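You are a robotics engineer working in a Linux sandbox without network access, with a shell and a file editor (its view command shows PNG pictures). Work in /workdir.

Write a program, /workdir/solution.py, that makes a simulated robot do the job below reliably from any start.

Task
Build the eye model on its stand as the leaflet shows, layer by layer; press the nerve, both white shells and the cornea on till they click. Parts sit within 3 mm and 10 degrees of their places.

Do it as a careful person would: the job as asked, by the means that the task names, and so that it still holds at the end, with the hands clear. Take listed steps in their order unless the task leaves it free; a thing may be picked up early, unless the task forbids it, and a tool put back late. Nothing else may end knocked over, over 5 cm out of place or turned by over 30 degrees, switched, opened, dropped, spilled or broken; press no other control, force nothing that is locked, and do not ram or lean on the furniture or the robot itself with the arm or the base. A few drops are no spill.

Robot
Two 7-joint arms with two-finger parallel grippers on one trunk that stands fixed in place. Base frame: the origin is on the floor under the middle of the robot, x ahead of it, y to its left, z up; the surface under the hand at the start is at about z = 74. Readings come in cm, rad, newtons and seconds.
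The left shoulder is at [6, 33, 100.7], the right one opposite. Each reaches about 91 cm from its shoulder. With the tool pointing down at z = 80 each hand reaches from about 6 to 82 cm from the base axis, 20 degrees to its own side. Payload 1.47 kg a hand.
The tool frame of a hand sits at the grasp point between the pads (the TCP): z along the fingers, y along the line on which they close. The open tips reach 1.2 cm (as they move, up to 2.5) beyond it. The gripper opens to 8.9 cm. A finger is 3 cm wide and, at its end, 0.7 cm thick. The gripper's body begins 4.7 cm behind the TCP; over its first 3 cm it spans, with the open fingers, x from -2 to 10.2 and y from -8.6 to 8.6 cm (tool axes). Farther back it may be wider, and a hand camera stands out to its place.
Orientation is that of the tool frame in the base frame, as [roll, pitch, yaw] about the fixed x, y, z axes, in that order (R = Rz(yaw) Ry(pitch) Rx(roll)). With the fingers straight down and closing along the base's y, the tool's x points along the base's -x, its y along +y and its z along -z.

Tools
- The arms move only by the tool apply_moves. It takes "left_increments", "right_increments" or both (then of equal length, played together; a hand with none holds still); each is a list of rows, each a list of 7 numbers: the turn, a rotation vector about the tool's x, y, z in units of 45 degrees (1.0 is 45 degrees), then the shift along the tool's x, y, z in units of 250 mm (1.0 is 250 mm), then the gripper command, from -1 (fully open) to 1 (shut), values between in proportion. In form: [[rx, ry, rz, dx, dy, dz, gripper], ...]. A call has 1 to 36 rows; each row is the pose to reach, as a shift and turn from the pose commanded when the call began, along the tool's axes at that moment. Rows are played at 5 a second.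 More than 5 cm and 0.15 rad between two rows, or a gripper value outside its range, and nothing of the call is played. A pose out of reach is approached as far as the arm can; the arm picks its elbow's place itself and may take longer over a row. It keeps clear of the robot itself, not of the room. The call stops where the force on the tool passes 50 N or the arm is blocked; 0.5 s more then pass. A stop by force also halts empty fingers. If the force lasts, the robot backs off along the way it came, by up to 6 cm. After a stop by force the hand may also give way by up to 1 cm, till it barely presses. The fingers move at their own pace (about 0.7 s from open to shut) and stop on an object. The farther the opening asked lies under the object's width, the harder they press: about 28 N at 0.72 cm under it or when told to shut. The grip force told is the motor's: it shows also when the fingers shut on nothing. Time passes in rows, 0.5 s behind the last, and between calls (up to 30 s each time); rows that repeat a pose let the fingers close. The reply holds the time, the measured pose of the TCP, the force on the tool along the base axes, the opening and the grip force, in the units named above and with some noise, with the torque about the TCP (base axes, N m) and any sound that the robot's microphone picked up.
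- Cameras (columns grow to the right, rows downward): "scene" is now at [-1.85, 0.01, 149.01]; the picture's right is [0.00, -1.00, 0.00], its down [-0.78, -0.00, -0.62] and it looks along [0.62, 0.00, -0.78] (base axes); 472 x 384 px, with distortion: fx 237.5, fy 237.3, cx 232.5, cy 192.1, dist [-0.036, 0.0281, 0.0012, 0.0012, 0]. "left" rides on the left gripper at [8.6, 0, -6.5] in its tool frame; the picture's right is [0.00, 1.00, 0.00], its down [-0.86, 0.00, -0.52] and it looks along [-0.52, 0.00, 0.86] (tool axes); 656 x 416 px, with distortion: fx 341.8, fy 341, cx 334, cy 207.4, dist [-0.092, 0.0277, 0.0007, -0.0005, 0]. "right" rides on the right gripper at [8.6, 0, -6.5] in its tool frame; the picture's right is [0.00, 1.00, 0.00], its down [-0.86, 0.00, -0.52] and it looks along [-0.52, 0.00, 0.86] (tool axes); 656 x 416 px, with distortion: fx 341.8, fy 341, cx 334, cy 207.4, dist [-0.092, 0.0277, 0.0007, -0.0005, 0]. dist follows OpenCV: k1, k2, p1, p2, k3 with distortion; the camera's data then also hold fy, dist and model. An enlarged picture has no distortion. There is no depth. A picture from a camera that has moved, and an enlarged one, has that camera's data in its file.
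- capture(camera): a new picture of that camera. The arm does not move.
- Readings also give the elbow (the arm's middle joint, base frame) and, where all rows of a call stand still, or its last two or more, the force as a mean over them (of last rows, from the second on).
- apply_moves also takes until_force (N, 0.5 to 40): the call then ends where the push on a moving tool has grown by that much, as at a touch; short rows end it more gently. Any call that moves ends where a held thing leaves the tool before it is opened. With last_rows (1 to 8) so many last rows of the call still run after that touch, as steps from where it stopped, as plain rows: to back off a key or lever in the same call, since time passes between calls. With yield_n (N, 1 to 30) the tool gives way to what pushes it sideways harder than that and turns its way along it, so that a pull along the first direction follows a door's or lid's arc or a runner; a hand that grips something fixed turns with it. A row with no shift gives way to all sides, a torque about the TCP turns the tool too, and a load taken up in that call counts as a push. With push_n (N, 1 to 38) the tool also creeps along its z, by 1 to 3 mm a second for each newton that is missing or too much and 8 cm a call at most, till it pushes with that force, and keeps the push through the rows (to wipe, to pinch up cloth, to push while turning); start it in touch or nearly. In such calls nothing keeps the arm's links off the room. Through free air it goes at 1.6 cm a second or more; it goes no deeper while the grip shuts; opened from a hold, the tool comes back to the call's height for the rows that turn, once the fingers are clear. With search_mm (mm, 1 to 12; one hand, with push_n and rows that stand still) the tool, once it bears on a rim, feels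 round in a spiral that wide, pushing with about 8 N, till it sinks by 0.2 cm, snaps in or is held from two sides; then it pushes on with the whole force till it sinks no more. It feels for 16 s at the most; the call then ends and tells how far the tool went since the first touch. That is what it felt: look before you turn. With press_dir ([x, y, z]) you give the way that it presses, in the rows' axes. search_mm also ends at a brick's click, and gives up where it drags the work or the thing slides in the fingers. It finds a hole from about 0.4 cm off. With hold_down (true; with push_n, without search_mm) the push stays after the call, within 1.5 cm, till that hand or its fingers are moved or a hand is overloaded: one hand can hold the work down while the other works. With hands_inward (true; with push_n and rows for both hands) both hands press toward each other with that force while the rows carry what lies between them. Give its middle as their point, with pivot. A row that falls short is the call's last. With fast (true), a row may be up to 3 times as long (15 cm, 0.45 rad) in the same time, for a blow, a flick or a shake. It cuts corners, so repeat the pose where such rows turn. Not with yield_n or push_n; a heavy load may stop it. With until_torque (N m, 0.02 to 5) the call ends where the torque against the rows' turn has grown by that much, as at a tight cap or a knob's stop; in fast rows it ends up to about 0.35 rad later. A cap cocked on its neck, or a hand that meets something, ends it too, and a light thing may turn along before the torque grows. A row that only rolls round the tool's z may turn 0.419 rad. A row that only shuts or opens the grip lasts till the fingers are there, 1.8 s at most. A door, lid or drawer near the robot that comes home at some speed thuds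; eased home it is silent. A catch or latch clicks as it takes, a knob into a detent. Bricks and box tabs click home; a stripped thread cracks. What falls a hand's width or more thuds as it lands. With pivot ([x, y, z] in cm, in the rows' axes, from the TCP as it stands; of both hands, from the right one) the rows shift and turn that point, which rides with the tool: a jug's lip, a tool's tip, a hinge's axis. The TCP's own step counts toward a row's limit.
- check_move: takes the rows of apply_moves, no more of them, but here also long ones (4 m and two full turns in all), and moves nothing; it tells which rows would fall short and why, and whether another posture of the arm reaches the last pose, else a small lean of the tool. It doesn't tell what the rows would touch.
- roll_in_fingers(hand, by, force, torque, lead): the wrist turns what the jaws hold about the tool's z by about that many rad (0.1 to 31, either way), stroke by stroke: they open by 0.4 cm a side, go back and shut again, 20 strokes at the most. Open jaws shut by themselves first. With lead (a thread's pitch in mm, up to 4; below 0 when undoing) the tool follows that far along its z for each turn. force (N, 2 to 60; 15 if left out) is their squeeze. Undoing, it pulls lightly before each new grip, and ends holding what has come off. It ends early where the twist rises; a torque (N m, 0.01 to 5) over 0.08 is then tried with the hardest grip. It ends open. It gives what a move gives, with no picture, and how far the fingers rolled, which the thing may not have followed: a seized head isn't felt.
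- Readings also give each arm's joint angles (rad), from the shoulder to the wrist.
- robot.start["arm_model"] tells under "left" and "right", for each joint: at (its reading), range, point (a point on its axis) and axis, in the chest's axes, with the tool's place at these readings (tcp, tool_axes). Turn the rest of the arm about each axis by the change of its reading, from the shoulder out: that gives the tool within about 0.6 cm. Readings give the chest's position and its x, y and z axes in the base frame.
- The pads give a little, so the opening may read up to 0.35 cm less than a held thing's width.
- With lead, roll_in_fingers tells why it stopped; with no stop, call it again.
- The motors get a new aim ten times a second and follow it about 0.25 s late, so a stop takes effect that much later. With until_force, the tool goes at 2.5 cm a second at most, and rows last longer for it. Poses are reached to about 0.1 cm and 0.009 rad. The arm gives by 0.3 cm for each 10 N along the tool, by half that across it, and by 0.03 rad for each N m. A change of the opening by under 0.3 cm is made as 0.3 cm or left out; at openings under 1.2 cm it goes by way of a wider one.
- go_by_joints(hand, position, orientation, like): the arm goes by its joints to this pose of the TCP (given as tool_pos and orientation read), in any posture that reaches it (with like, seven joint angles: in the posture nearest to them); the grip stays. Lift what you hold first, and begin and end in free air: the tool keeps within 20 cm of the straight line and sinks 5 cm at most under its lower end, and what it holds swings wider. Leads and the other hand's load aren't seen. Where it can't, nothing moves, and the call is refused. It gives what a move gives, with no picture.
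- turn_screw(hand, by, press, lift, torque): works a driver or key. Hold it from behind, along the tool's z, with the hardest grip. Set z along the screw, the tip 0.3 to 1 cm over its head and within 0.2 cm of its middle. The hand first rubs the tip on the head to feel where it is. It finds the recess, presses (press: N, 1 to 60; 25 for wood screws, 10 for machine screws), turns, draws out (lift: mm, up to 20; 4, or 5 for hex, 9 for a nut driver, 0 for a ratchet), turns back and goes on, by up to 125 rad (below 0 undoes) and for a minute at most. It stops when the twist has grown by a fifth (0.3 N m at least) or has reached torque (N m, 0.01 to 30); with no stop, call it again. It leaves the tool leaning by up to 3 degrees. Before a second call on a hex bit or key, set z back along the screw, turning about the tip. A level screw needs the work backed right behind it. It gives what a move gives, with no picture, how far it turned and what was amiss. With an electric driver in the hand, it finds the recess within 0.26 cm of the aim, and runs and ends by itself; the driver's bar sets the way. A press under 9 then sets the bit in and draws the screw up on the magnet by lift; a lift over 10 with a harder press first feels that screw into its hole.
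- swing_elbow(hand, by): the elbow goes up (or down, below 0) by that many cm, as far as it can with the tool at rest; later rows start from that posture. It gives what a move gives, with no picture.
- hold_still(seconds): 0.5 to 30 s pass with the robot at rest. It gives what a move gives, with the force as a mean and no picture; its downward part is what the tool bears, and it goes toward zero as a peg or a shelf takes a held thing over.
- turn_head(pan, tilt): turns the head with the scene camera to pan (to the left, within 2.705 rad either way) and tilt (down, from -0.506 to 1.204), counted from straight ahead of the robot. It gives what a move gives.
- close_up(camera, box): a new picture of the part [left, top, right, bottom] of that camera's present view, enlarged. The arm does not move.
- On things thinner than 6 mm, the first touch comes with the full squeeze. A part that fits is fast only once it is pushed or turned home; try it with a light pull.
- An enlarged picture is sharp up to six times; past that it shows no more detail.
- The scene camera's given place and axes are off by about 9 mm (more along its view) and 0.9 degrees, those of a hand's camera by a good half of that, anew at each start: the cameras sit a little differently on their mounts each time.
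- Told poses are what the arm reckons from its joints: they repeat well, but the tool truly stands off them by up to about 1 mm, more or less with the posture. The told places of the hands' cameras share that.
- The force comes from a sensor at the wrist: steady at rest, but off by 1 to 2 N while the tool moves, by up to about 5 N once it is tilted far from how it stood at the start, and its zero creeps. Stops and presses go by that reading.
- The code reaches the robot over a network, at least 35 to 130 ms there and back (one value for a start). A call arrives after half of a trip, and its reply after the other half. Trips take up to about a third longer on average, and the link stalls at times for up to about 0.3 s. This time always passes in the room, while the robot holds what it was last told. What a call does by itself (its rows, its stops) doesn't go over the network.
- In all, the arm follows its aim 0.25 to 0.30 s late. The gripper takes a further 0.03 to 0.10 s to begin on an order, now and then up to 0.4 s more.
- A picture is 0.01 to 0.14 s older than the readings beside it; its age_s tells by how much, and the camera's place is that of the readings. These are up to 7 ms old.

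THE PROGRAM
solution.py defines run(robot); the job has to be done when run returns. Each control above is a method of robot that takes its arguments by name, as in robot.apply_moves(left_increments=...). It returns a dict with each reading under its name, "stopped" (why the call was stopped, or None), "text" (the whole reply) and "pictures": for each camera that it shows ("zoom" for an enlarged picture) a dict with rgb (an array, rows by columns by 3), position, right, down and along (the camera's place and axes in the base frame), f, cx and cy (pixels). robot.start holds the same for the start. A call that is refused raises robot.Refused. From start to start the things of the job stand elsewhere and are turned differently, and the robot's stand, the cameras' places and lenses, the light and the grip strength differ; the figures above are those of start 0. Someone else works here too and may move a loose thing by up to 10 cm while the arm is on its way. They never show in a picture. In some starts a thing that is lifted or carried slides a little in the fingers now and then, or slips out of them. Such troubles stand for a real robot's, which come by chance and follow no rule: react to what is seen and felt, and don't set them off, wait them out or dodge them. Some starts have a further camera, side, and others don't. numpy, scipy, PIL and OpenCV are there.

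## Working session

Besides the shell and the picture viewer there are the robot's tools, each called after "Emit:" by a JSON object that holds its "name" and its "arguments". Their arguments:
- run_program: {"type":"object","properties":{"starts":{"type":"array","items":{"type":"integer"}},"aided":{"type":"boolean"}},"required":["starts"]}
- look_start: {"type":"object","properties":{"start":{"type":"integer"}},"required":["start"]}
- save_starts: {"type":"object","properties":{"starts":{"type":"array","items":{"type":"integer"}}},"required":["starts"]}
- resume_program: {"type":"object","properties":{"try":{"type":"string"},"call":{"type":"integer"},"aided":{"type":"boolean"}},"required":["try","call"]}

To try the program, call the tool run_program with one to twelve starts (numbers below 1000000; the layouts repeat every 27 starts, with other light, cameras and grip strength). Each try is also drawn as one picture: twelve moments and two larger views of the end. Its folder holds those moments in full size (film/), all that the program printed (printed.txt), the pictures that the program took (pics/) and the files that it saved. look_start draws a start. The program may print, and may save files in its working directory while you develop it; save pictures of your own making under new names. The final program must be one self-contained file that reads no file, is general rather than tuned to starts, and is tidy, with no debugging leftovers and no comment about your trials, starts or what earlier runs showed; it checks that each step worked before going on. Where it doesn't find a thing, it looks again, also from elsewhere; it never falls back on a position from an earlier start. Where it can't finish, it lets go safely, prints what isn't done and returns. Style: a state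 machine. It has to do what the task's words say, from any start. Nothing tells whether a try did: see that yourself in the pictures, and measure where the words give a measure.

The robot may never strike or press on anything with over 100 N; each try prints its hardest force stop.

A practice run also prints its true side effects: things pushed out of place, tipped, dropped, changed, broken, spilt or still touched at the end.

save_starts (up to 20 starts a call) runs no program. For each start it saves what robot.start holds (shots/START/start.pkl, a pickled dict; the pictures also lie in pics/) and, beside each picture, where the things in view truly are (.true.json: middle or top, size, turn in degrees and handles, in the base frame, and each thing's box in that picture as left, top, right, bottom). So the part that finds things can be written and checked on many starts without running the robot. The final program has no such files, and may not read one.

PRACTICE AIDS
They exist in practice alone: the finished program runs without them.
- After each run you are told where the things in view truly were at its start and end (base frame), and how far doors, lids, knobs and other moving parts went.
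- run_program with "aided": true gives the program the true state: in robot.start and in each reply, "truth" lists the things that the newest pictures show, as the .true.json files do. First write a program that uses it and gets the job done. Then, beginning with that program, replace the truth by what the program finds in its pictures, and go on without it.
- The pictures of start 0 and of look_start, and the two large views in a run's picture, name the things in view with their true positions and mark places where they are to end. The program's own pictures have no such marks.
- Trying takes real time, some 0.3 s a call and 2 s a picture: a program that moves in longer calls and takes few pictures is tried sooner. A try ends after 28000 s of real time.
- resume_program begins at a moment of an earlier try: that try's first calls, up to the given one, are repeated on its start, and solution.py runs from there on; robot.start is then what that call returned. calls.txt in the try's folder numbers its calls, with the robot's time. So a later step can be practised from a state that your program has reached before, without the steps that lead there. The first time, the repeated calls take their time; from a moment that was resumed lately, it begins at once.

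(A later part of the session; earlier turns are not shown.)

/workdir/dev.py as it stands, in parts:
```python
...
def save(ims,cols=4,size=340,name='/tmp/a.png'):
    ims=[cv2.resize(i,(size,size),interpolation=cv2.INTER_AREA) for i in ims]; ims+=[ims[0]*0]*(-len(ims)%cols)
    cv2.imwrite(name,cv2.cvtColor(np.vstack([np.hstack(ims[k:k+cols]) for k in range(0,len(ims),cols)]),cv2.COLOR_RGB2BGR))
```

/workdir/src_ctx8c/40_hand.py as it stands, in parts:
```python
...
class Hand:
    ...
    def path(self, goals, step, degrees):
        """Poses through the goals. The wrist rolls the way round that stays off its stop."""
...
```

```bash
cd /workdir && sed -n 1000,1450p solution.py
```

```text
    """One arm. Poses are those of the fingers, as the hand's camera reports them. What it holds is in its own frame."""

    def __init__(self, link, side):
        self.link, self.side, self.sign = link, side, 1 if side == "left" else -1
        self.start = link.robot.start
        self.shoulder = vec(*self.start["chest position"]) + self.start["arm_model"][side]["point"][0]
        self.camera, self.offset, self.asked, self.held, self.stopped = Camera(), Pose(), WIDEST, None, None

    def _read(self, name):
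        return self.link.readings[f"{self.side}_{name}"]

    @property
    def told(self):
        return Pose(self._read("tool_pos"), Rotation.from_euler("xyz", self._read("orientation")).as_matrix())

    @property
    def pose(self):
        return self.told @ self.offset

    @property
    def opening(self):
        return self._read("opening")

    @property
    def force(self):
        return vec(*self._read("ft_force"))

    @property
    def joints(self):
        return self._read("joint angles")

    def _view(self, picture, held=None):
        view = View(picture, self.camera, self.opening, held)
        self.offset = self.told.inverse() @ view.tool
        return view

    def look(self):
        return self._view(self.link.call("capture", camera=self.side)["pictures"][self.side], self.held)

    def outlook(self, pose):
        """The camera's field of view in that pose."""
        view = View(self.start["pictures"][self.side], self.camera, self.opening)
        view.tool = pose
        return view

    def zoom(self, body, margin):
        """An enlarged picture of the body and of what lies round it."""
        wide = self.outlook(self.pose)
        across = frame_on(unit(body.centre - wide.eye))[:, :2].T * (body.shape.reach + margin)
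        middle = wide.project(body.centre)
        half = max(np.linalg.norm(wide.project(body.centre + np.vstack([across, -across])) - middle, axis=1).max(), 20)
        middle = np.clip(middle, 0, wide.size)
        box = np.concatenate([np.maximum(middle - half, 0), np.minimum(middle + half, wide.size)])
        return self._view(self.link.call("close_up", camera=self.side, box=box.tolist())["pictures"]["zoom"])

    def winding(self, pose):
        """How far the wrist is rolled from its stop (0 to 360 degrees), and the tool's lean as a rotation vector."""
        lean = swing(-UP, pose.axes[:, 2])
        yaw = heading(-lean.T @ pose.axes[:, 0])
        return self.sign * (yaw - self._bearing(pose.at, lean)) % 360, rotvec(lean)

    def spare_reach(self, pose):
        """How much farther the wrist could go from the shoulder."""
        along = pose.axes[:, 2]
        arm = pose.at - 24.68 * along - self.shoulder
        return 64.87 - np.hypot(arm @ along, norm(np.cross(arm, along)) - 7.6)

    def wrist_bend(self, pose):
        """How far the tool is bent down from the line of the forearm, as a sine. Near 0 the wrist flips over."""
        arm = pose.at - 24.68 * pose.axes[:, 2] - self.shoulder
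        out = unit(level(arm))
        arm -= 7.6 * square_to(out, pose.axes[:, 2])
        length = np.clip(norm(arm), 6, 65)
        pitch = np.arccos((length ** 2 + 314) / (70.2 * length)) - np.arctan2(arm[2], arm @ out) + 0.22
        return -pose.axes[:, 2] @ (out * np.sin(pitch) + UP * np.cos(pitch))

    def _bearing(self, at, lean):
        return heading(at + 25 * lean[:, 2] - self.shoulder)

    def path(self, goals, step, degrees):
        """Poses through the goals. The wrist rolls the way round that stays off its stop."""
        at, (wound, lean) = self.pose.at, self.winding(self.pose)
        wound += 360 * round((180 + np.degrees(self.joints[6]) - wound) / 360)
        poses = []
        for goal in goals:
            goal_wound, goal_lean = self.winding(goal)
            if abs(goal_wound - wound) > 335:
                goal_wound -= np.copysign(360, goal_wound - wound)
            start_yaw = self._bearing(at, rotation(lean)) + self.sign * wound
            goal_yaw = self._bearing(goal.at, rotation(goal_lean)) + self.sign * goal_wound
            swept = abs(goal_yaw - start_yaw) + np.degrees(norm(goal_lean - lean))
            count = int(max(norm(goal.at - at) / step, swept / degrees)) + 1
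            for k in np.arange(1, count + 1) / count:
                axes = rotation(lean + k * (goal_lean - lean)) @ tool_axes(start_yaw + k * (goal_yaw - start_yaw))
                poses.append(Pose(at + k * (goal.at - at), axes))
            at, wound, lean = goal.at, goal_wound, goal_lean
        return poses

    def _rows(self, poses, openings=None):
        rows, turned, from_here = [], np.zeros(3), self.pose.inverse()
        for pose, opening in zip(poses, openings or [self.asked] * len(poses)):
            step = from_here @ pose
            short = rotvec(step.axes)
            turned = min((short, short - 2 * np.pi * unit(short)), key=lambda way: norm(way - turned))
            grip = float(np.clip(1 - 2 * opening / WIDEST, -1, 1))
            rows.append([*(turned / (np.pi / 4)).tolist(), *(step.at / 25).tolist(), grip])
        return {self.side + "_increments": rows}

    def _move(self, control, **arguments):
        self.stopped = self.link.call(control, **arguments)["stopped"]
        if self.held and ("left the tool" in str(self.stopped) or self.opening < 2 * self.held.shape.radius - 0.65):
            raise Slipped
        return not self.stopped

    def _play(self, poses, openings=None, **options):
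        return self._move("apply_moves", **self._rows(poses, openings), **options)

    def reaches(self, *goals):
        reply = self.link.call("check_move", **self._rows(self.path(goals, 30, 40)))
        return not any("fall short" in key for key in reply)

    def is_at(self, goal):
        return norm(self.pose.at - goal.at) < 0.4 and norm(rotvec(self.pose.axes.T @ goal.axes)) < 0.04

    def go(self, *goals, step=4.0, **options):
        """Moves through the goals; tells whether the last one was reached."""
        poses = self.path(goals, step, 8.0)
        while poses:
            if not self._play(poses[:22], **options):
                return False
            poses = poses[22:]
            if poses and norm(poses[0].at - self.pose.at) > step + 0.6:
                return False
        return self.is_at(goals[-1])

    def withdraw(self, goal):
        """Leaves a place where the hand may have been pressing, so that one move may not be enough."""
        return any(self.go(goal, step=1.5) for _ in range(3))

    def go_by_joints(self, goal):
        try:
            return self._move("go_by_joints", hand=self.side, position=goal.at.tolist(), like=TIDY_POSTURE,
                              orientation=Rotation.from_matrix(goal.axes).as_euler("xyz").tolist())
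        except self.link.robot.Refused:
            return self.go(goal)

    def set_fingers(self, opening):
        """Opens or shuts the fingers gently."""
        self.asked = float(np.clip(opening, 0, WIDEST))
        count = int(np.clip(abs(self.asked - self.opening) / 0.32, 1, 8))
        openings = np.linspace(self.opening, self.asked, count + 1)[1:].tolist() + [self.asked]
        self._play([self.pose] * len(openings), openings)

    def bear_down(self, force, rest, depth):
        """Pushes down harder and harder, up to that force, a click or that depth, then eases off again.
        Rest is the force read in free air. The hand gives way to what pushes it sideways."""
        give, inward, was_clicked = 0.03, unit(level(self.shoulder - self.pose.at)), self.link.clicked
        floor, self.stopped = self.pose.at[2] - depth, None
        for aim in (force, 1.0):
            for _ in range(14):
                felt, height = self.force - rest, self.pose.at[2]
                missing = aim - felt[2]
                over = height < floor or self.link.clicked != was_clicked or self.stopped
                if (missing < 0.8 or over) if aim == force else missing > -1.5:
                    break
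                down = give * min(missing, max((52 - felt[2]) / 5, 2))
                step = 0.015 * level(felt) + down * (0.25 * inward - UP)
                self._play([self.pose.shifted(step * k) for k in (1 / 3, 2 / 3, 1)])
                gained = (self.force - rest - felt)[2]
                if abs(gained) > 1.5:
                    give = np.clip((down + self.pose.at[2] - height) / gained, 0.025, min(0.085, 1.7 * give))

    def meets_a_hold(self, rest):
        """Lifts what is held a little; tells whether it pulls back, and then lowers the hand again."""
        for _ in range(8):
            self._play([self.pose.shifted(UP * 0.1)] * 2)
            if (rest - self.force)[2] > 3.5:
                self.bear_down(0.9, rest, 0.3)
                return True
        return False

    def feel_for_hole(self):
        """Feels round with a light push till what the hand holds sinks in."""
        self._play([self.pose] * 4, push_n=10, search_mm=4, press_dir=(-UP @ self.pose.axes).tolist())


# ---------------------------------------------------------------- planning

STEEPEST = 57.0  # degrees that the tool may lean from straight down to take or to fit a part
HOPELESS = 170.0  # grasps that cost more aren't tried


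@functools.lru_cache(None)
def finger_points(opening, margin=0.0):
    """Points on the fingers in the tool frame; a margin makes them wider and thicker, but no longer."""
    x, out, behind = grid(np.linspace(-1, 1, 9), (0, 0.5, 1), (0, 0.5, 1.2, 2.2, 3.2, 4.2, 5.2)).reshape(-1, 3).T
    y = opening / 2 + out * (finger_thickness(behind) + margin)
    finger = np.column_stack([x * (PAD + margin), y, tip_depth(opening) - behind])
    return np.vstack([finger, finger * (1, -1, 1)])


@functools.lru_cache(None)
def body_points(opening):
    """Points on the rest of the hand, which is taken as three boxes: its body, its camera and its wrist."""
    span, faces = max(opening / 2 + 4.2, 6.0), []
    boxes = ((-2, -span, -11), (2, span, -4.7)), ((2, -3, -10), (10.2, 3, -4.7)), ((-4.4, -4.4, -30), (4.4, 4.4, -11))
    for low, high in boxes:
        points = grid(*[np.linspace(a, b, int((b - a) / 1.8) + 2) for a, b in zip(low, high)]).reshape(-1, 3)
        faces.append(points[((points == low) | (points == high)).any(1)])
    return np.vstack(faces)


def hand_room(scene, pose, opening):
    """The room round the hand; its body counts as a centimetre thicker than it is."""
    opening = round(opening, 1)
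    return min(scene.room(pose @ finger_points(opening)), scene.room(pose @ body_points(opening)) - 1.0)


def crowding(room, enough=0.8):
    """A cost that grows as the room round the hand shrinks, and steeply once there is none."""
    return 10 * max(enough - room, 0) + 300 * max(0.1 - room, 0)


def body_crowding(scene, pose, opening):
    return crowding(scene.room(pose @ body_points(round(opening, 1))) - 0.5, 1.3)


def strain(hand, pose):
    """A cost for how near the pose is to what the arm can't do."""
    wound, lean = hand.winding(pose)
    spare = hand.spare_reach(pose)
    if spare < 0.6 or not 12 < wound < 348:
        return np.inf
    return (2 * max(3 - spare, 0) + 100 * max(0.35 - hand.wrist_bend(pose), 0)
            + 0.02 * abs(wound - 45) + 0.2 * max(25 - wound, 0) + 0.08 * np.degrees(norm(lean)))


def cheapest_first(options, extra_cost, limit=70.0):
    """Gives (cost, option) in order of the whole cost. The dear extra cost is worked out only where it can matter."""
    heap = [(cost, k, False) for k, (cost, _) in enumerate(options) if cost < limit]
    heapq.heapify(heap)
    while heap and heap[0][0] < limit:
        cost, k, whole = heapq.heappop(heap)
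        if whole:
            yield cost, options[k][1]
        else:
            heapq.heappush(heap, (cost + extra_cost(options[k][1]), k, True))


def approach(pose):
    """The way out of a grasp: upward, between the pads."""
    return square_to(UP, pose.axes[:, 1])


def raised(hand, pose, by):
    """The pose lifted, and drawn in towards the shoulder where the arm would be too short."""
    lifted = pose.shifted(approach(pose) * by)
    return lifted.shifted(unit(level(hand.shoulder - pose.at)) * 1.2 * max(0.8 - hand.spare_reach(lifted), 0))


def lookouts(scene, hand, body, apart_from):
    """Poses, with their costs, from which the hand's camera sees the body, away from the given eyes."""
    options, distance = [], 17 + body.shape.reach
    for yaw, lean in itertools.product(range(0, 360, 15), (0, 12, 24)):
        axes = tool_axes(yaw, lean)
        pose = Pose(body.centre - axes @ (CAMERA @ (UP * distance)), axes)
        if all(norm(pose @ CAMERA.at - eye) > 0.42 * distance for eye in apart_from):
            options.append((strain(hand, pose), pose))

    def extra_cost(pose):
        hidden = 0 if scene.is_on_model(body) else 1 - share_seen(body, hand.outlook(pose), scene.others(body.name))
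        return crowding(hand_room(scene, pose, WIDEST), 2.0) + 30 * max(hidden - 0.1, 0)

    return cheapest_first(options, extra_cost)


def placements(scene, hand, part, held):
    """Poses of the hand, with their costs, that bring what it holds into its seat."""
    tilted, options = swing(FINGERS_DOWN @ held.axis, UP) @ FINGERS_DOWN, []
    for yaw in range(0, 360, 10) if angle(held.axis, -UP) < STEEPEST else ():
        axes = turn(UP, yaw) @ tilted
        pose = Pose(scene.seat(part).centre - axes @ held.centre, axes)
        options.append((strain(hand, pose) + strain(hand, pose.shifted(UP * 3)) / 4, pose))

    def extra_cost(pose):
        height = release_height(scene, part, pose)
        return 8 * height + 150 * max(height - part.drop - 0.1, 0) + body_crowding(scene, pose, part.width)

    return cheapest_first(options, extra_cost)


def release_height(scene, part, pose):
    """How far over the pose the fingers can open without touching anything."""
    fingers = np.vstack([finger_points(round(part.width + gap, 1)) for gap in (-0.2, 0.5)])
    height = 0.0
    while height < 3:
        missing = 0.05 - scene.room(pose @ fingers + UP * height, part.name)
        if missing <= 0.005:
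            break
        height += max(missing, 0.03)
    return height


def viewpoint(scene, hand, part, goal):
    """A pose little over the goal from which the camera sees the model past the held part."""
    def shown(pose):
        view, held = hand.outlook(pose), [pose @ hand.held]
        return min(share_seen(scene.guide(part), view, held), share_seen(scene.model(), view, held), 0.55)

    back = -unit(level(goal.axes[:, 0]))
    poses = [raised(hand, goal.shifted(back * aside), up) for up, aside in ((3.5, 0), (6, 0), (8, 0), (4, 5), (4, 8))]
    return max(poses, key=shown)


def free_places(scene, hand, part):
    """A few places on the bare table, with their costs, where the part can be put down."""
    free = scene.bare.copy()
    for body in scene.others(part.name):
        free &= distances(body.centre) > body.shape.reach
    costs = (5 * np.maximum(part.shape.reach + 4 - inside(free), 0) + 0.3 * np.abs(distances(hand.shoulder) - 50)
             + 0.15 * distances(hand.pose.at))
    places = []
    for _ in range(4):
        place = vec(*MAP[np.unravel_index(costs.argmin(), costs.shape)], scene.table)
        places.append((costs.min(), place))
        costs[distances(place) < 9] = np.inf
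    return places


def unrest(part, tilt):
    """The cost of leaving a part on the table at this tilt. The nerve can only lie."""
    if part is NERVE:
        return 0.5 * abs(tilt - 90)
    return 0.2 * tilt if tilt < part.safe_tilt else 80 + 0.1 * (180 - tilt)


@functools.lru_cache(None)
def hand_depth(lean, width):
    """How high over the table the TCP has to stay at this lean."""
    heights = tool_axes(0, lean)[2]
    return max(0.1 - (finger_points(round(width + 0.3, 1)) @ heights).min(), 0.8 - (body_points(width) @ heights).min())


def lettings(part, held):
    """For each lean of the tool over the table: the cost of letting the part go there, and the TCP's height."""
    for lean in range(-80, 55, 5):
        body = Pose(axes=tool_axes(0, lean)) @ held
        height = max(hand_depth(lean, part.width), -body.lowest())
        yield unrest(part, body.tilt()) + 5 * (height + body.lowest()), lean, height


def put_downs(scene, hand, part):
    """Poses, with their costs, in which to let the held part go on the table so that it can be taken better."""
    options, places, best = [], free_places(scene, hand, part), sorted(lettings(part, hand.held))[:10]
    for (far, place), (cost, lean, height), yaw in itertools.product(places, best, range(0, 360, 15)):
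        axes = tool_axes(yaw, lean)
        pose = Pose(place + UP * height - level(axes @ hand.held.centre), axes)
        options.append((far + cost + strain(hand, pose), pose))

    def extra_cost(pose):
        cost = crowding(scene.room(pose @ finger_points(round(part.width + 0.6, 1))) + 0.1, 0)
        cost += body_crowding(scene, pose, part.width) / 4
        if part is NERVE:
            body = pose @ hand.held
            next_grasp = Pose(body.at_height(part.pinch) + UP * 2.5, tool_axes(heading(body.axis), -50))
            cost += 3 * min(strain(hand, next_grasp) + body_crowding(scene, next_grasp, part.width), 20)
        return cost

    return cheapest_first(options, extra_cost, 200.0)


def holds(part):
    """Ways to hold a part: the tool's lean from its axis, the height pinched, the bite, and a cost."""
    for lean in range(-180, 180, 5):
        if abs(lean) < STEEPEST:
            for bite in part.bites:
                yield lean, part.pinch, bite, (0.15 * abs(lean) if part is not NERVE else 0) + 10 * (part.bites[0] - bite)
        else:
            for bite in (0.55, 0.4, 0.2):
                yield lean, part.shape.waist, bite, 12 * (0.55 - bite)


def grasps(scene, hand, part, body):
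    """Ways to take the part, as a cost, the hand's pose and its opening, best first. Where the part can't go
    straight onto the model, the cost includes putting it down and taking it anew."""
    options, onward, width = [], {}, round(part.width, 1)
    sunk = np.clip(scene.table - body.lowest(), 0, 0.3)  # an error, in the part's height as likely as in the table's
    body = body.placed(Pose(UP * sunk))
    spins = frame_on(body.axis, UP if 3 < body.tilt() < 177 else X)
    for spin, (lean, pinch, bite, cost) in itertools.product(range(0, 360, 15), holds(part)):
        axes = spins @ tool_axes(spin, lean)
        if angle(axes[:, 2], -UP) > STEEPEST or abs(axes[2, 1]) > 0.5:
            continue
        for x in {0.0, round(-np.clip(2 * axes[2, 0], -1.1, 1.1), 1)}:
            pose = Pose(body.at_height(pinch) - axes @ vec(x, 0, tip_depth(part.width) - bite), axes)
            relayed = scene.relay_cost * (abs(lean) > STEEPEST)
            options.append((cost + relayed + strain(hand, pose) + abs(x) + 8 * abs(axes[2, 1]), pose))

    def widest(pose):
        """The cost of the best opening to come down with, and that opening."""
        costs = []
        for gap in (1.4, 0.7):
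            thin, thick = (scene.room(pose @ finger_points(round(width + gap, 1), margin), part.name) for margin in (0, 0.4))
            costs.append((crowding(thin, 0) + 15 * max(min(thin, 0.1) - thick, 0) + 4 * (1.4 - gap), width + gap))
        return min(costs)

    def extra_cost(pose):
        cost = crowding(scene.room(pose @ finger_points(width), part.name), 0) + body_crowding(scene, pose, width + 1.4)
        if cost > 100:
            return np.inf
        held = pose.inverse() @ body
        key = (*np.round(held.centre, 2), *np.round(held.axis, 2))
        if key not in onward:
            direct = next(placements(scene, hand, part, held), (np.inf,))[0]
            relayed = scene.relay_cost * (angle(held.axis, -UP) < STEEPEST)
            onward[key] = direct if direct < relayed else relayed + min(lettings(part, held))[0]
        return cost + widest(pose)[0] + onward[key]

    for cost, pose in cheapest_first(options, extra_cost, HOPELESS):
        yield cost, pose.shifted(-UP * sunk / 2), widest(pose)[1]


def grasp_cost(scene, hand, part):
    return next(grasps(scene, hand, part, scene.loose[part.name]), (HOPELESS,))[0]


def blocker(scene, hand, part, cost):
    """The nearest loose part, if this one would be much easier to take without its neighbours."""
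    def gap(other):
        return norm(scene.loose[other.name].centre - scene.loose[part.name].centre) - other.shape.radius - part.shape.reach

    near = [other for other in PARTS if other is not part and other.name in scene.loose and gap(other) < 3]
    if cost < 2 * RELAY_COST or not near:
        return None
    cleared = copy.copy(scene)
    cleared.loose = {name: body for name, body in scene.loose.items() if all(name != other.name for other in near)}
    return min(near, key=gap) if grasp_cost(cleared, hand, part) < cost - RELAY_COST else None


def pressings(scene, hand, part):
    """Poses, with their costs, in which the fingertips lie on the part in its seat."""
    top, options = scene.seat(part).at_height(part.press_at), []
    for yaw, lean in itertools.product(range(0, 360, 15), (0, 5, 10, 15)):
        axes = tool_axes(yaw, lean)
        pose = Pose(top - axes[:, 2] * tip_depth(part.press_opening), axes)
        options.append((strain(hand, pose) + strain(hand, pose.shifted(UP * 3)) / 4 + 2 * lean, pose))
    return cheapest_first(options, lambda pose: body_crowding(scene, pose, part.press_opening))


def routes(scene, hand, goal):
    """Ways to the goal that keep the hand, and what it holds, clear of everything."""
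```

```bash
cd /workdir && sed -n 1450,1910p solution.py
```

```text
    """Ways to the goal that keep the hand, and what it holds, clear of everything."""
    opening, load = max(hand.opening, hand.asked), hand.held and hand.held.surface()

    def room(pose):
        free = hand_room(scene, pose, opening)
        return min(free, scene.room(pose @ load) + 0.5) if hand.held else free

    def waypoint(pose, height, inward):
        pose = pose.shifted(UP * max(scene.table + height - pose.at[2], 0) + unit(level(hand.shoulder - pose.at)) * inward)
        return raised(hand, pose, 0)

    enough = min(1.6, room(hand.pose) - 0.15, room(goal) - 0.15)
    ways = [[goal]]
    for inward, height in itertools.product((0, 8, 16), (8, 12, 17, 23, 30)):
        first, last = waypoint(hand.pose, height, inward), waypoint(goal, height, inward)
        ways += [[last, goal], [first, goal], [first, last, goal]]
    for way in ways:
        if all(hand.spare_reach(pose) > 0.1 and room(pose) >= enough for pose in hand.path(way, 2.0, 10.0)):
            yield way


# ---------------------------------------------------------------- the job

PATIENCE = 10  # how often a state may be entered for one part
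FIRMEST = 47.5  # newtons
# Where the left camera surveys the table from (x, y, z, lean); the last ones only when something is missing.
VANTAGES = ((44, 27, 108, -15), (50, 10, 106, -5), (36, 4, 106, -20), (40, 44, 108, -10))


class Job:
    """The state machine. Each state is a method that does one step and returns the next state."""

    def __init__(self, robot):
        self.link, self.scene = Link(robot), Scene()
        self.hands = [Hand(self.link, side) for side in HANDS]
        self.hand = self.hands[0]
        self.views, self.goal, self.obstacle, self.presses, self.misses = [], None, None, 0, 0
        self.visits, self.turns = collections.Counter(), collections.Counter()

    def run(self):
        state = self.begin
        while state and self.visits[self.scene.done, state.__name__] < PATIENCE:
            self.visits[self.scene.done, state.__name__] += 1
            try:
                state = state()
            except Slipped:
                state = self.recover
            except (Stuck, self.link.robot.Refused):
                state = self.regroup
        self.finish()

    @property
    def part(self):
        return self.obstacle or PARTS[self.scene.done]

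    @property
    def other_hand(self):
        return self.hands[self.hand is self.hands[0]]

    def tries(self, state):
        return self.visits[self.scene.done, state.__name__]

    def best_hand(self):
        """The cost and the hand to take the part with: the nearer, unless it keeps failing or has it much harder."""
        scene, centre = self.scene, self.scene.loose[self.part.name].centre

        def effort(hand):
            return grasp_cost(scene, hand, self.part) + 10 * max(self.turns[scene.done, hand] - 1, 0), hand

        near, far = sorted(self.hands, key=lambda hand: norm(hand.shoulder - centre))
        margin = 3 + 0.6 * (norm(far.shoulder - centre) - norm(near.shoulder - centre))
        first = effort(near)
        second = effort(far) if first[0] > margin else first
        return second if second[0] < first[0] - margin else first

    # ---- moving

    def travel(self, goal, opening=None, hand=None):
        """Takes the hand to the goal by a free way; tells whether there was one."""
        hand = hand or self.hand
        if not hand.held:
            hand.asked = min(WIDEST if opening is None else opening, WIDEST)
        for way in itertools.islice(routes(self.scene, hand, goal), 2):
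            if hand.reaches(*way):
                arrived = hand.go(*way)
                if hand.stopped:
                    raise Stuck
                return arrived or hand.go(goal)
        return False

    def park(self, hand, tidy=False):
        """Takes the hand out of the way. There its arm is set straight again if the elbow has wandered."""
        goal = Pose((38, 45 * hand.sign, 100), tool_axes(50 * hand.sign))
        if not hand.is_at(goal) and not self.travel(goal, hand=hand):
            hand.go(raised(hand, hand.pose, max(self.scene.table + 24 - hand.pose.at[2], 0)))
            tidy = True
        if tidy or abs(hand.joints[2]) > 0.45 or abs(hand.joints[4]) > 1:
            hand.go_by_joints(goal)

    def use(self, hand):
        if hand is not self.hand or abs(hand.joints[2]) > 0.8:
            self.park(self.hand)
        self.hand = hand

    def let_go(self):
        hand = self.hand
        self.scene.loose[self.part.name], hand.held = hand.pose @ hand.held, None
        hand.set_fingers(self.part.width + 0.65)
        hand.withdraw(raised(hand, hand.pose, 4.0))

    def put_down(self):
        hand = self.hand
        for _, pose in itertools.islice(put_downs(self.scene, hand, self.part), 12):
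            if hand.reaches(pose) and self.travel(raised(hand, pose, 2.0)):
                hand.go(pose, step=0.25, until_force=4)
                return self.let_go()
        raise Stuck

    # ---- measuring

    def look_at(self, *bodies):
        """Enlarged pictures from two sides of the first body; a list of them for each body."""
        rounds = []
        for _ in range(2):
            eyes = [views[0].eye for views in rounds]
            poses = lookouts(self.scene, self.hand, bodies[0], eyes)
            if any(self.travel(pose) for _, pose in itertools.islice(poses, 4)):
                rounds.append([self.hand.zoom(body, 1.8) for body in bodies])
        if not rounds:
            raise Stuck
        return [list(views) for views in zip(*rounds)]

    def overview(self, hand):
        """Wide pictures of the hand's side of the table."""
        views, again = [], self.tries(self.survey)
        for x, y, z, lean in VANTAGES[:2 if again < 2 else 4]:
            axes = tool_axes(10 * again * hand.sign, lean)
            if self.travel(Pose(vec(x, y * hand.sign, z) - axes @ CAMERA.at, axes), hand=hand):
                views.append(hand.look())
        self.park(hand)
        if views and hand.camera.white is None:
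            calibrate_roughly(hand.camera, views)
            hand.camera.white = table_colour(views, self.scene.table)
        return views

    def calibrate(self, hand, wide_views):
        """Finds the camera's mount from its pictures of the fingers and the stand, and so the table's height."""
        self.use(hand)
        stand = self.scene.on_stand("stand")
        views, = self.look_at(stand)
        stand = search(stand, views, 1.5, 0)
        if stand.support > 0.5:
            views += [view for view in wide_views if share_in_view(stand, view) > 0.9 and fit(stand, [view]).support > 0.5]
            stand = calibrate(hand.camera, [*wide_views, hand.look()], Body("stand", stand.centre), views)
            self.scene.foot = stand.at_height(0)
            self.scene.table, hand.camera.calibrated = self.scene.foot[2], True

    def measure_held(self):
        """Finds how the part lies in the fingers. It counts as having slid only if the picture clearly says so.
        Its distance from the camera shows poorly, so that is changed only as far as a slide shows sideways too."""
        hand, others = self.hand, self.scene.others()
        view = hand.zoom(hand.pose @ hand.held, 1.0)
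        guess = hand.pose @ hand.held
        still = fit(guess, [view], others, FINE[3:], (0.1, 3))
        found = search(guess, [view], 0.8, 30, others)
        if max(found.support, still.support) < 0.5:
            found = search(guess, [view], 1.2, 100, others)
        if found.support < max(still.support + 0.15, 0.55):
            found = still if still.support > 0.7 else guess
        ray, shift = unit(guess.centre - view.eye), found.centre - guess.centre
        along = shift @ ray
        trusted = max(1.5 * norm(shift - along * ray), abs(along) - 0.45)
        centre = found.centre - ray * (along - np.clip(along, -trusted, trusted))
        hand.held = hand.pose.inverse() @ Body(found.name, centre, found.axis)

    def measure_seat(self):
        """The part in its seat, centred on its guide as the camera shows that now."""
        scene, hand = self.scene, self.hand
        guide = scene.guide(self.part)
        view = hand.zoom(guide, 0.8)
        found = search(guide, [view], 0.4, 0, [*scene.others(guide.name), hand.pose @ hand.held])
        ray = found.centre - view.eye
        shift = view.eye + ray * (guide.centre - view.eye)[2] / ray[2] - guide.centre
        sound = found.support > 0.55 and norm(shift) < 0.3
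        return Body(self.part.name, scene.seat(self.part).centre + shift * sound)

    def aim(self, seat):
        """Corrects the goal for how the part lies in the fingers now."""
        held = self.hand.held
        axes = swing(self.goal.axes @ held.axis, UP) @ self.goal.axes
        self.goal = Pose(seat.centre - axes @ held.centre, axes)

    # ---- states: finding

    def begin(self):
        for hand in self.hands:
            hand.go_by_joints(Pose((40, 30 * hand.sign, 103), tool_axes(25 * hand.sign)))
        return self.survey

    def survey(self):
        """Looks over the whole table and finds everything anew."""
        scene = self.scene
        overviews = {hand: self.overview(hand) for hand in (self.hand, self.other_hand)}
        views = [view for own in overviews.values() for view in own]
        if not views or not scene.find_model(views):
            return self.survey
        scene.boards, scene.loose = find_boards(views, scene.table, scene.foot), {}
        scene.chart(views)
        for hand, own in overviews.items():
            if own and not hand.camera.calibrated:
                self.calibrate(hand, own)
        if not all(hand.camera.calibrated for hand in self.hands):
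            return self.survey
        scene.find_parts(views, [part.name for part in PARTS[scene.done:] if not (self.hand.held and part is self.part)])
        scene.chart(views)
        return self.carry if self.hand.held else self.review

    def review(self):
        """After trouble, a part that lies loose on top of the model has to pass again."""
        scene, self.obstacle = self.scene, None
        body = scene.loose.get(self.part.name)
        if body is None or scene.is_on_model(body) or PARTS[scene.done - 1].clicks:
            return self.choose
        scene.done -= 1
        return self.verify

    def choose(self):
        """Turns to the next part, or first to a neighbour that leaves the fingers no room beside it."""
        scene, self.obstacle = self.scene, None
        if scene.done == len(PARTS):
            return None
        if self.part.name not in scene.loose:
            return self.survey
        cost, hand = self.best_hand()
        self.obstacle = blocker(scene, hand, self.part, cost)
        self.use(self.best_hand()[1] if self.obstacle else hand)
        self.turns[scene.done, self.hand] += 1
        return self.inspect

    def inspect(self):
        """Measures the part from close by."""
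        scene, guess = self.scene, self.scene.loose[self.part.name]
        self.views, = self.look_at(guess)
        others = scene.others(guess.name)
        body = search(Body(guess.name, guess.centre) if guess.name in REVERSIBLE else guess, self.views, 1.5, 180, others)
        if norm(body.centre - guess.centre) > 1 or body.support < 0.7:
            body = max(body, search(Body(body.name, body.centre), self.views, 1.5, 180, others), key=lambda one: one.merit)
        body = right_way_up(body, self.views, others)
        twin = Body("front shell", body.centre)
        mistaken = body.name == "back shell" and search(twin, self.views, 1.5, 180).merit > body.merit
        if mistaken or body.support < 0.5 or scene.credit(body, self.views) < 0.25:
            scene.doubts.append(guess)
            return self.survey
        scene.loose[body.name] = body
        return self.verify if norm(body.centre - scene.seat(self.part).centre) < 0.5 else self.pick

    # ---- states: taking

    def pick(self):
        """Takes the part, after a last look that it still lies there. From the model it is drawn with a light pull."""
        part, scene, hand = self.part, self.scene, self.hand
        body = scene.loose[part.name]
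        for _, pose, opening in itertools.islice(grasps(scene, hand, part, body), 12):
            hover = raised(hand, pose, 3.5)
            if hand.reaches(hover, pose) and self.travel(hover, opening + 1):
                break
        else:
            raise Stuck
        view, others = hand.zoom(body, 0.8), scene.others(body.name)
        still = fit(body, [view], others, slack=(0.15, 3))
        aside = norm(np.cross(still.centre - body.centre, unit(body.centre - view.eye)))
        if still.support < 0.6 * body.support or aside > 0.3:
            return self.inspect
        now = fit(body, [*self.views, view], others, slack=(0.3, 5))
        pose, hand.asked = pose.shifted(now.centre - body.centre), opening
        hand.go(raised(hand, pose, 1.5))
        rest = hand.force
        hand.go(pose.shifted(-UP * 0.15 * min(self.misses, 2)), step=0.3, until_force=6)
        hand.set_fingers(part.width - 1.0)
        if abs(hand.opening - part.width + 0.1) > 0.5:
            self.misses += 1
            hand.set_fingers(opening)
            hand.withdraw(hover)
            return self.inspect
        hand.held = hand.pose.inverse() @ now
        del scene.loose[part.name]
        if scene.is_on_model(body) and hand.meets_a_hold(rest):
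            self.link.clicked = part.clicks
            self.let_go()
            return self.verify
        hand.go(raised(hand, pose, 2.5), step=1.5)
        return self.carry

    def carry(self):
        """Brings the part over the model, if it is held well enough for that."""
        part, scene, hand = self.part, self.scene, self.hand
        self.measure_held()
        for cost, self.goal in itertools.islice(placements(scene, hand, part, hand.held), 0 if self.obstacle else 8):
            affordable = cost < scene.relay_cost + 5 * self.tries(self.carry)
            if affordable and hand.reaches(self.goal) and self.travel(viewpoint(scene, hand, part, self.goal)):
                return self.align
        return self.relay

    def relay(self):
        """Puts the part on the table, turned so that it can be taken better."""
        self.put_down()
        self.scene.relay_cost += 0 if self.obstacle else 8
        return self.choose

    # ---- states: placing

    def align(self):
        """Centres the part over its seat, measuring both the model and the part in the fingers."""
        part, scene, hand = self.part, self.scene, self.hand
        self.measure_held()
        if not scene.track_model([hand.zoom(scene.model(), 0.5)], [hand.pose @ hand.held]):
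            return self.relocate
        seat = self.measure_seat()
        self.aim(seat)
        if norm(level(hand.pose.at - self.goal.at)) > 1:
            hand.go(raised(hand, self.goal, 3.5))
            self.measure_held()
            self.aim(seat)
        hand.go(self.goal.shifted(UP * (1.7 + release_height(scene, part, self.goal))), step=1.0, until_force=8)
        self.measure_held()
        self.aim(seat)
        height = release_height(scene, part, self.goal)
        self.goal = self.goal.shifted(UP * height)
        if height > part.drop + 0.3 * self.tries(self.align) or not hand.go(self.goal.shifted(UP * 1.3), step=1.0):
            hand.go(raised(hand, hand.pose, 3.0))
            return self.carry
        return self.lower

    def relocate(self):
        """Looks round for a model that isn't where it was. If it stays unseen, the part is put down before a new survey."""
        scene, hand, views = self.scene, self.hand, []
        start, back = hand.pose, -unit(level(hand.pose.axes[:, 0]))
        for aside in (7, -5):
            pose = raised(hand, start.shifted(back * aside), 4.0)
            if hand.reaches(pose) and self.travel(pose):
                views.append(hand.look())
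        if views and self.tries(self.relocate) < 3 and scene.find_model(views):
            return self.carry
        scene.shun(scene.model(), 10)
        self.put_down()
        return self.survey

    def lower(self):
        """Lowers the part into its seat. One that clicks is steered home by its chamfers, or feels for its hole."""
        part, hand = self.part, self.hand
        rest, self.link.clicked, self.presses = hand.force, False, 0
        aimed = (self.goal @ hand.held).centre[2]

        def too_high():
            return (hand.pose @ hand.held).centre[2] - aimed

        if hand.go(self.goal.shifted(UP * 0.6), step=0.2, until_force=5):
            hand.go(self.goal, step=0.15, until_force=5)
        if too_high() > 0.3:
            self.measure_held()
        if part.clicks or too_high() > 0.25:
            hand.bear_down(12 if part.clicks else 4, rest, too_high() + 0.25)
        if too_high() > 0.45:
            hand.feel_for_hole()
            hand.bear_down(0, rest, 0)
        if too_high() > 0.45 and self.tries(self.lower) < 3:
            hand.withdraw(raised(hand, self.goal, 3.5))
            return self.carry
        state = self.press if part.clicks and not self.link.clicked and too_high() < 0.45 else self.verify
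        self.let_go()
        return state

    def verify(self):
        """Looks at how the part sits. It is then passed, pressed or taken off again."""
        part, scene = self.part, self.scene
        self.views, model_views = self.look_at(scene.seat(part), scene.model())
        if not scene.track_model(model_views, [scene.seat(part)]):
            return self.survey
        seat, others = scene.seat(part), scene.others(part.name)
        body = scene.loose[part.name] = search(seat, self.views, 0.8, 30, others)
        credit = scene.credit(body, self.views)
        if self.link.clicked and part.clicks and norm(body.centre - seat.centre) < 0.8:
            return self.accept
        if credit < 0.55:
            askew = search(seat, self.views, 2.0, 180, others)
            if scene.credit(askew, self.views) > credit + 0.12:
                body = scene.loose[part.name] = askew
        if scene.credit(body, self.views) < 0.3:
            return self.survey
        misfit = max(norm(body.centre - seat.centre) / 0.3, body.tilt() / 10)
        if not part.clicks and misfit < (1.1 if self.presses else 0.8):
            return self.accept
        return self.press if misfit < 3 and self.presses < 2 else self.pick

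    def press(self):
        """Presses a part on till it clicks, or settles one that only lies in place with a light push."""
        part, scene = self.part, self.scene
        costs = {hand: next(pressings(scene, hand, part), (np.inf,))[0] + 6 * (hand is not self.hand) for hand in self.hands}
        self.use(min(costs, key=costs.get))
        hand, floor = self.hand, scene.seat(part).at_height(part.press_at)[2]
        clear = max(scene.seat(part).at_height(part.shape.height)[2] - floor, 0) + 3.0
        for _, pose in itertools.islice(pressings(scene, hand, part), 6):
            if self.travel(raised(hand, pose, clear), part.press_opening):
                break
        else:
            raise Stuck
        foot = scene.foot
        if not scene.track_model([hand.zoom(scene.model(), 0.5)], [scene.seat(part)]):
            return self.verify
        pose = pose.shifted(scene.foot - foot)
        hand.go(pose.shifted(UP * 1.3), step=1.5)
        rest, self.presses = hand.force, self.presses + 1
        hand.go(pose.shifted(-UP * 0.2), step=0.2, until_force=3)
        too_high = hand.pose.at[2] - pose.at[2]
        hand.bear_down(FIRMEST if part.clicks and too_high < 0.6 else 6, rest, too_high + 0.6)
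        hand.withdraw(raised(hand, pose, clear))
        return self.verify

    def accept(self):
        del self.scene.loose[self.part.name]
        self.scene.done, self.scene.relay_cost = self.scene.done + 1, RELAY_COST
        self.link.clicked, self.presses, self.misses = False, 0, 0
        return self.choose

    # ---- states: trouble

    def recover(self):
        """After a slip the part is looked for on the model if it fell over that, else all over the table."""
        hand = self.hand
        lost, hand.held = hand.pose @ hand.held, None
        hand.withdraw(raised(hand, hand.pose, 3.0))
        return self.verify if self.scene.is_on_model(lost) and not self.obstacle else self.survey

    def regroup(self):
        """Lifts the hand clear, sets its arm straight and looks anew, less sure of where the part lies."""
        if self.part.name in self.scene.loose:
            self.scene.doubts.append(self.scene.loose[self.part.name])
        self.turns[self.scene.done, self.hand] += 2
        self.hand.withdraw(raised(self.hand, self.hand.pose, 3.0))
        self.park(self.hand, tidy=True)
        return self.survey

    def finish(self):
        """Puts down what is still held, clears the hands and tells what isn't done."""
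        faults = [f"the {part.name} isn't in place" for part in PARTS[self.scene.done:]]
        for self.hand in (self.hand, self.other_hand):
            try:
                if self.hand.held:
                    self.put_down()
                self.park(self.hand)
            except (Slipped, Stuck, self.link.robot.Refused):
                faults.append(f"the {self.hand.side} hand couldn't be cleared")
        print("Not done: " + "; ".join(faults) + "." if faults else "The eye model is built.")


def run(robot):
    Job(robot).run()
```

```bash
cd /workdir && head -c 2500 runs/024_start22/calls.txt; ls runs/024_start22/pics | head -20; ls runs/024_start22/pics | wc -l; ls runs/024_start22/film
```

```text
1 1.7 s go_by_joints
2 3.6 s go_by_joints
3 3.6 s check_move
4 5.0 s apply_moves
5 5.0 s capture
6 5.1 s check_move
7 6.7 s apply_moves
8 6.7 s capture
9 6.8 s check_move
10 9.4 s apply_moves
11 10.0 s check_move
12 11.6 s apply_moves
13 11.7 s capture
14 11.7 s check_move
15 14.1 s apply_moves
16 14.1 s capture
17 14.2 s check_move
18 17.6 s apply_moves
19 19.5 s check_move
20 23.1 s apply_moves
21 23.2 s close_up
22 23.2 s check_move
23 25.6 s apply_moves
24 25.6 s close_up
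25 25.9 s capture
26 26.1 s check_move
27 30.7 s apply_moves
28 32.8 s go_by_joints
29 32.9 s check_move
30 36.5 s apply_moves
31 36.5 s close_up
32 36.6 s check_move
33 38.8 s apply_moves
34 38.9 s close_up
35 39.4 s capture
36 65.0 s check_move
37 68.1 s apply_moves
38 69.4 s go_by_joints
39 69.5 s check_move
40 72.6 s apply_moves
41 72.7 s close_up
42 72.7 s check_move
43 74.9 s apply_moves
44 75.0 s close_up
45 76.1 s check_move
46 76.2 s check_move
47 78.9 s apply_moves
48 79.0 s close_up
49 80.4 s apply_moves
50 82.2 s apply_moves
51 84.5 s apply_moves
52 85.5 s apply_moves
53 85.6 s close_up
54 86.6 s check_move
55 86.7 s check_move
56 91.1 s apply_moves
57 93.5 s apply_moves
58 94.8 s apply_moves
59 96.0 s apply_moves
60 97.7 s check_move
61 99.2 s apply_moves
62 99.2 s close_up
63 99.3 s check_move
64 101.5 s apply_moves
65 101.5 s close_up
66 103.3 s check_move
67 103.4 s check_move
68 106.7 s apply_moves
69 106.8 s close_up
70 108.2 s apply_moves
71 109.8 s apply_moves
72 112.2 s apply_moves
73 113.2 s apply_moves
74 113.2 s close_up
75 113.5 s check_move
76 113.6 s check_move
77 117.0 s apply_moves
78 117.0 s close_up
79 117.3 s close_up
80 117.6 s close_up
81 119.1 s apply_moves
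82 119.1 s close_up
83 120.1 s apply_moves
84 121.5 s apply_moves
85 123.0 s apply_moves
86 124.2 s apply_moves
87 125.4 s apply_moves
88 126.6 s apply_moves
89 127.7 s apply_moves
90 128.9 s apply_moves
91 130.3 s apply_moves
92 131.5 s apply_moves
93 131.6 s check_move
94 133.7 s apply_moves
95 133.8 s close_up
96 134.8 s apply_moves
97 137.2 s apply_moves
98 138.4 s apply_moves
99 139.6 s apply_moves
100 140.8 s apply_moves
101 141.9 s apply_moves
102 143.1 s apply_moves
103 144.3 s apply_moves
104 145.5 s apply_moves
105 146.5 s apply_moves
106 146.6 s check_move
107 147.9 s apply_moves
108 147.9 s close_up
109 148.0 s close_up
110 148.1 s check_move
111 150.3 s apply_moves
112 150.3 s close_up
113 150.4 s close_up
114 151.7 s check_move
115 155.0 s apply_moves
116 155.1 s close_up
117 155.2 s000_left.json
000_left.png
000_right.json
000_right.png
000_scene.json
000_scene.png
000_side.json
000_side.png
005_left.json
005_left.png
009_left.json
009_left.png
015_right.json
015_right.png
018_right.json
018_right.png
025_zoom.json
025_zoom.png
028_zoom.json
028_zoom.png
350
00_0s.png
01_23s.png
02_79s.png
03_103s.png
04_131s.png
05_164s.png
06_235s.png
07_306s.png
08_377s.png
09_474s.png
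10_618s.png
11_745s.png
```

View /workdir/runs/024_start22/film.png

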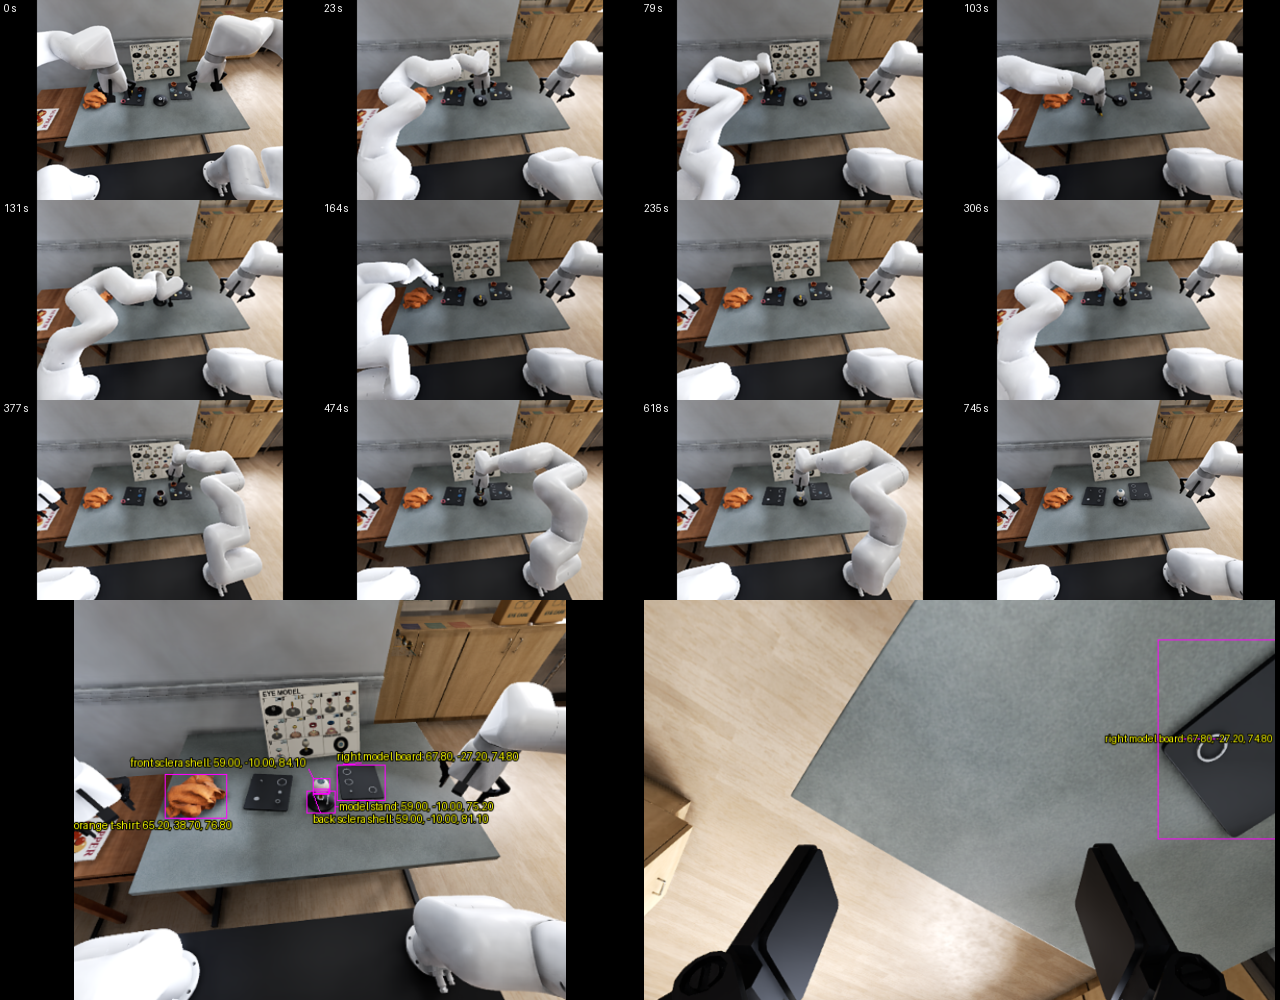

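```bash
cd /workdir && for s in 14 15 16 17 18 19 20 21 22 23 24 25; do echo -n "start $s captures at: "; grep capture runs/024_start$s/calls.txt | awk '{printf "%s(%s) ", $1, $2}'; echo; done; cat runs/024_start22/pics/025_zoom.json; echo; sed -n 115,215p runs/024_start22/calls.txt | tr '\n' ';'
```

```text
start 14 captures at: 5(5.5) 8(7.1) 13(13.5) 16(15.1) 25(27.8) 35(41.6) 
start 15 captures at: 5(4.8) 8(6.6) 13(11.4) 16(13.1) 25(24.6) 35(36.9) 384(398.9) 387(400.8) 392(405.5) 395(407.9) 
start 16 captures at: 5(5.7) 8(7.5) 13(13.1) 16(15.7) 25(27.4) 35(39.8) 
start 17 captures at: 5(5.3) 8(7.0) 13(12.7) 16(14.3) 25(27.1) 35(40.5) 62(105.7) 65(107.4) 68(109.0) 71(113.5) 77(120.8) 80(123.2) 83(125.7) 86(129.9) 
start 18 captures at: 5(6.7) 8(8.6) 13(14.3) 16(16.2) 25(29.2) 35(42.0) 344(389.1) 347(391.8) 352(396.8) 355(398.7) 
start 19 captures at: 5(5.3) 8(7.0) 13(12.0) 16(14.0) 25(26.1) 35(38.0) 522(610.8) 525(613.4) 530(619.0) 533(621.5) 
start 20 captures at: 5(5.2) 8(7.1) 13(12.1) 16(14.1) 25(26.8) 35(39.7) 
start 21 captures at: 5(6.0) 8(8.7) 13(15.2) 16(18.1) 25(31.3) 35(44.0) 261(315.2) 264(317.1) 269(323.1) 272(325.7) 
start 22 captures at: 5(5.0) 8(6.7) 13(11.7) 16(14.1) 25(25.9) 35(39.4) 135(175.7) 138(178.2) 143(183.7) 146(185.4) 157(219.2) 160(220.8) 163(222.5) 166(227.5) 172(236.6) 175(238.5) 178(240.9) 181(245.4) 559(655.5) 562(658.0) 567(663.5) 570(665.2) 
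start 23 captures at: 5(5.0) 8(6.6) 13(12.0) 16(13.8) 25(24.9) 35(36.7) 
start 24 captures at: 5(4.8) 8(7.5) 13(12.9) 16(14.7) 25(26.3) 35(38.8) 361(426.6) 365(428.1) 
start 25 captures at: 5(5.4) 8(7.2) 13(12.2) 16(14.1) 25(26.1) 35(38.4) 
{"position": [47.26, -9.83, 94.71], "right": [-0.0001, 1.0, -0.003], "down": [0.8578, 0.0016, 0.5139], "along": [0.5139, -0.0025, -0.8578], "f": 607.0, "cx": 311.7, "cy": 201.3, "age_s": 0.053}
115 155.0 s apply_moves;116 155.1 s close_up;117 155.2 s check_move;118 158.1 s apply_moves;119 158.2 s close_up;120 160.2 s check_move;121 160.3 s check_move;122 162.4 s apply_moves;123 162.5 s close_up;124 163.9 s apply_moves;125 165.5 s apply_moves;126 167.7 s apply_moves;127 169.4 s apply_moves;128 169.5 s close_up;129 169.8 s check_move;130 170.0 s check_move;131 171.8 s apply_moves;132 173.0 s apply_moves;133 173.1 s check_move;134 175.6 s apply_moves;135 175.7 s capture;136 175.8 s check_move;137 178.1 s apply_moves;138 178.2 s capture;139 178.2 s check_move;140 181.6 s apply_moves;141 181.6 s check_move;142 183.6 s apply_moves;143 183.7 s capture;144 183.8 s check_move;145 185.3 s apply_moves;146 185.4 s capture;147 185.4 s check_move;148 188.0 s apply_moves;149 207.9 s check_move;150 211.6 s apply_moves;151 211.7 s close_up;152 211.8 s check_move;153 214.7 s apply_moves;154 214.8 s close_up;155 216.3 s check_move;156 219.1 s apply_moves;157 219.2 s capture;158 219.2 s check_move;159 220.8 s apply_moves;160 220.8 s capture;161 220.9 s check_move;162 222.5 s apply_moves;163 222.5 s capture;164 222.6 s check_move;165 227.5 s apply_moves;166 227.5 s capture;167 227.6 s check_move;168 230.2 s apply_moves;169 234.6 s go_by_joints;170 234.6 s check_move;171 236.6 s apply_moves;172 236.6 s capture;173 236.7 s check_move;174 238.4 s apply_moves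;175 238.5 s capture;176 238.5 s check_move;177 240.9 s apply_moves;178 240.9 s capture;179 241.0 s check_move;180 245.3 s apply_moves;181 245.4 s capture;182 245.4 s check_move;183 247.2 s apply_moves;184 250.8 s go_by_joints;185 273.4 s check_move;186 276.4 s apply_moves;187 276.4 s close_up;188 276.5 s check_move;189 278.7 s apply_moves;190 278.7 s close_up;191 280.8 s check_move;192 280.9 s check_move;193 283.6 s apply_moves;194 283.6 s close_up;195 285.1 s apply_moves;196 287.4 s apply_moves;197 289.9 s apply_moves;198 290.9 s apply_moves;199 290.9 s close_up;200 291.3 s check_move;201 291.4 s check_move;202 294.6 s apply_moves;203 294.6 s close_up;204 294.9 s close_up;205 295.1 s close_up;206 296.8 s apply_moves;207 296.8 s close_up;208 297.9 s apply_moves;209 299.3 s apply_moves;210 300.9 s apply_moves;211 302.1 s apply_moves;212 303.2 s apply_moves;213 304.4 s apply_moves;214 305.6 s apply_moves;215 306.8 s apply_moves;
```

```bash
cd /workdir && cat > sheet_run.py <<'EOF'
import sys, glob, os, re
from PIL import Image, ImageDraw
run, lo, hi, out = sys.argv[1], int(sys.argv[2]), int(sys.argv[3]), sys.argv[4]
S = int(sys.argv[5]) if len(sys.argv) > 5 else 170
fs = [f for f in sorted(glob.glob(f"runs/{run}/pics/*.png")) if lo <= int(os.path.basename(f).split('_')[0]) <= hi]
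cols = 1400 // S
rows = (len(fs) + cols - 1) // cols
sheet = Image.new("RGB", (cols * S, rows * S))
for k, f in enumerate(fs):
    im = Image.open(f).convert("RGB"); im.thumbnail((S, S))
    d = ImageDraw.Draw(im); d.rectangle((0, 0, 60, 11), fill=0); d.text((1, 0), os.path.basename(f)[:-4], fill=(255, 255, 0))
    sheet.paste(im, (k % cols * S, k // cols * S))
sheet.save(out); print(len(fs))
EOF
python sheet_run.py 024_start22 100 260 /tmp/s22a.png
```

```text
32
```

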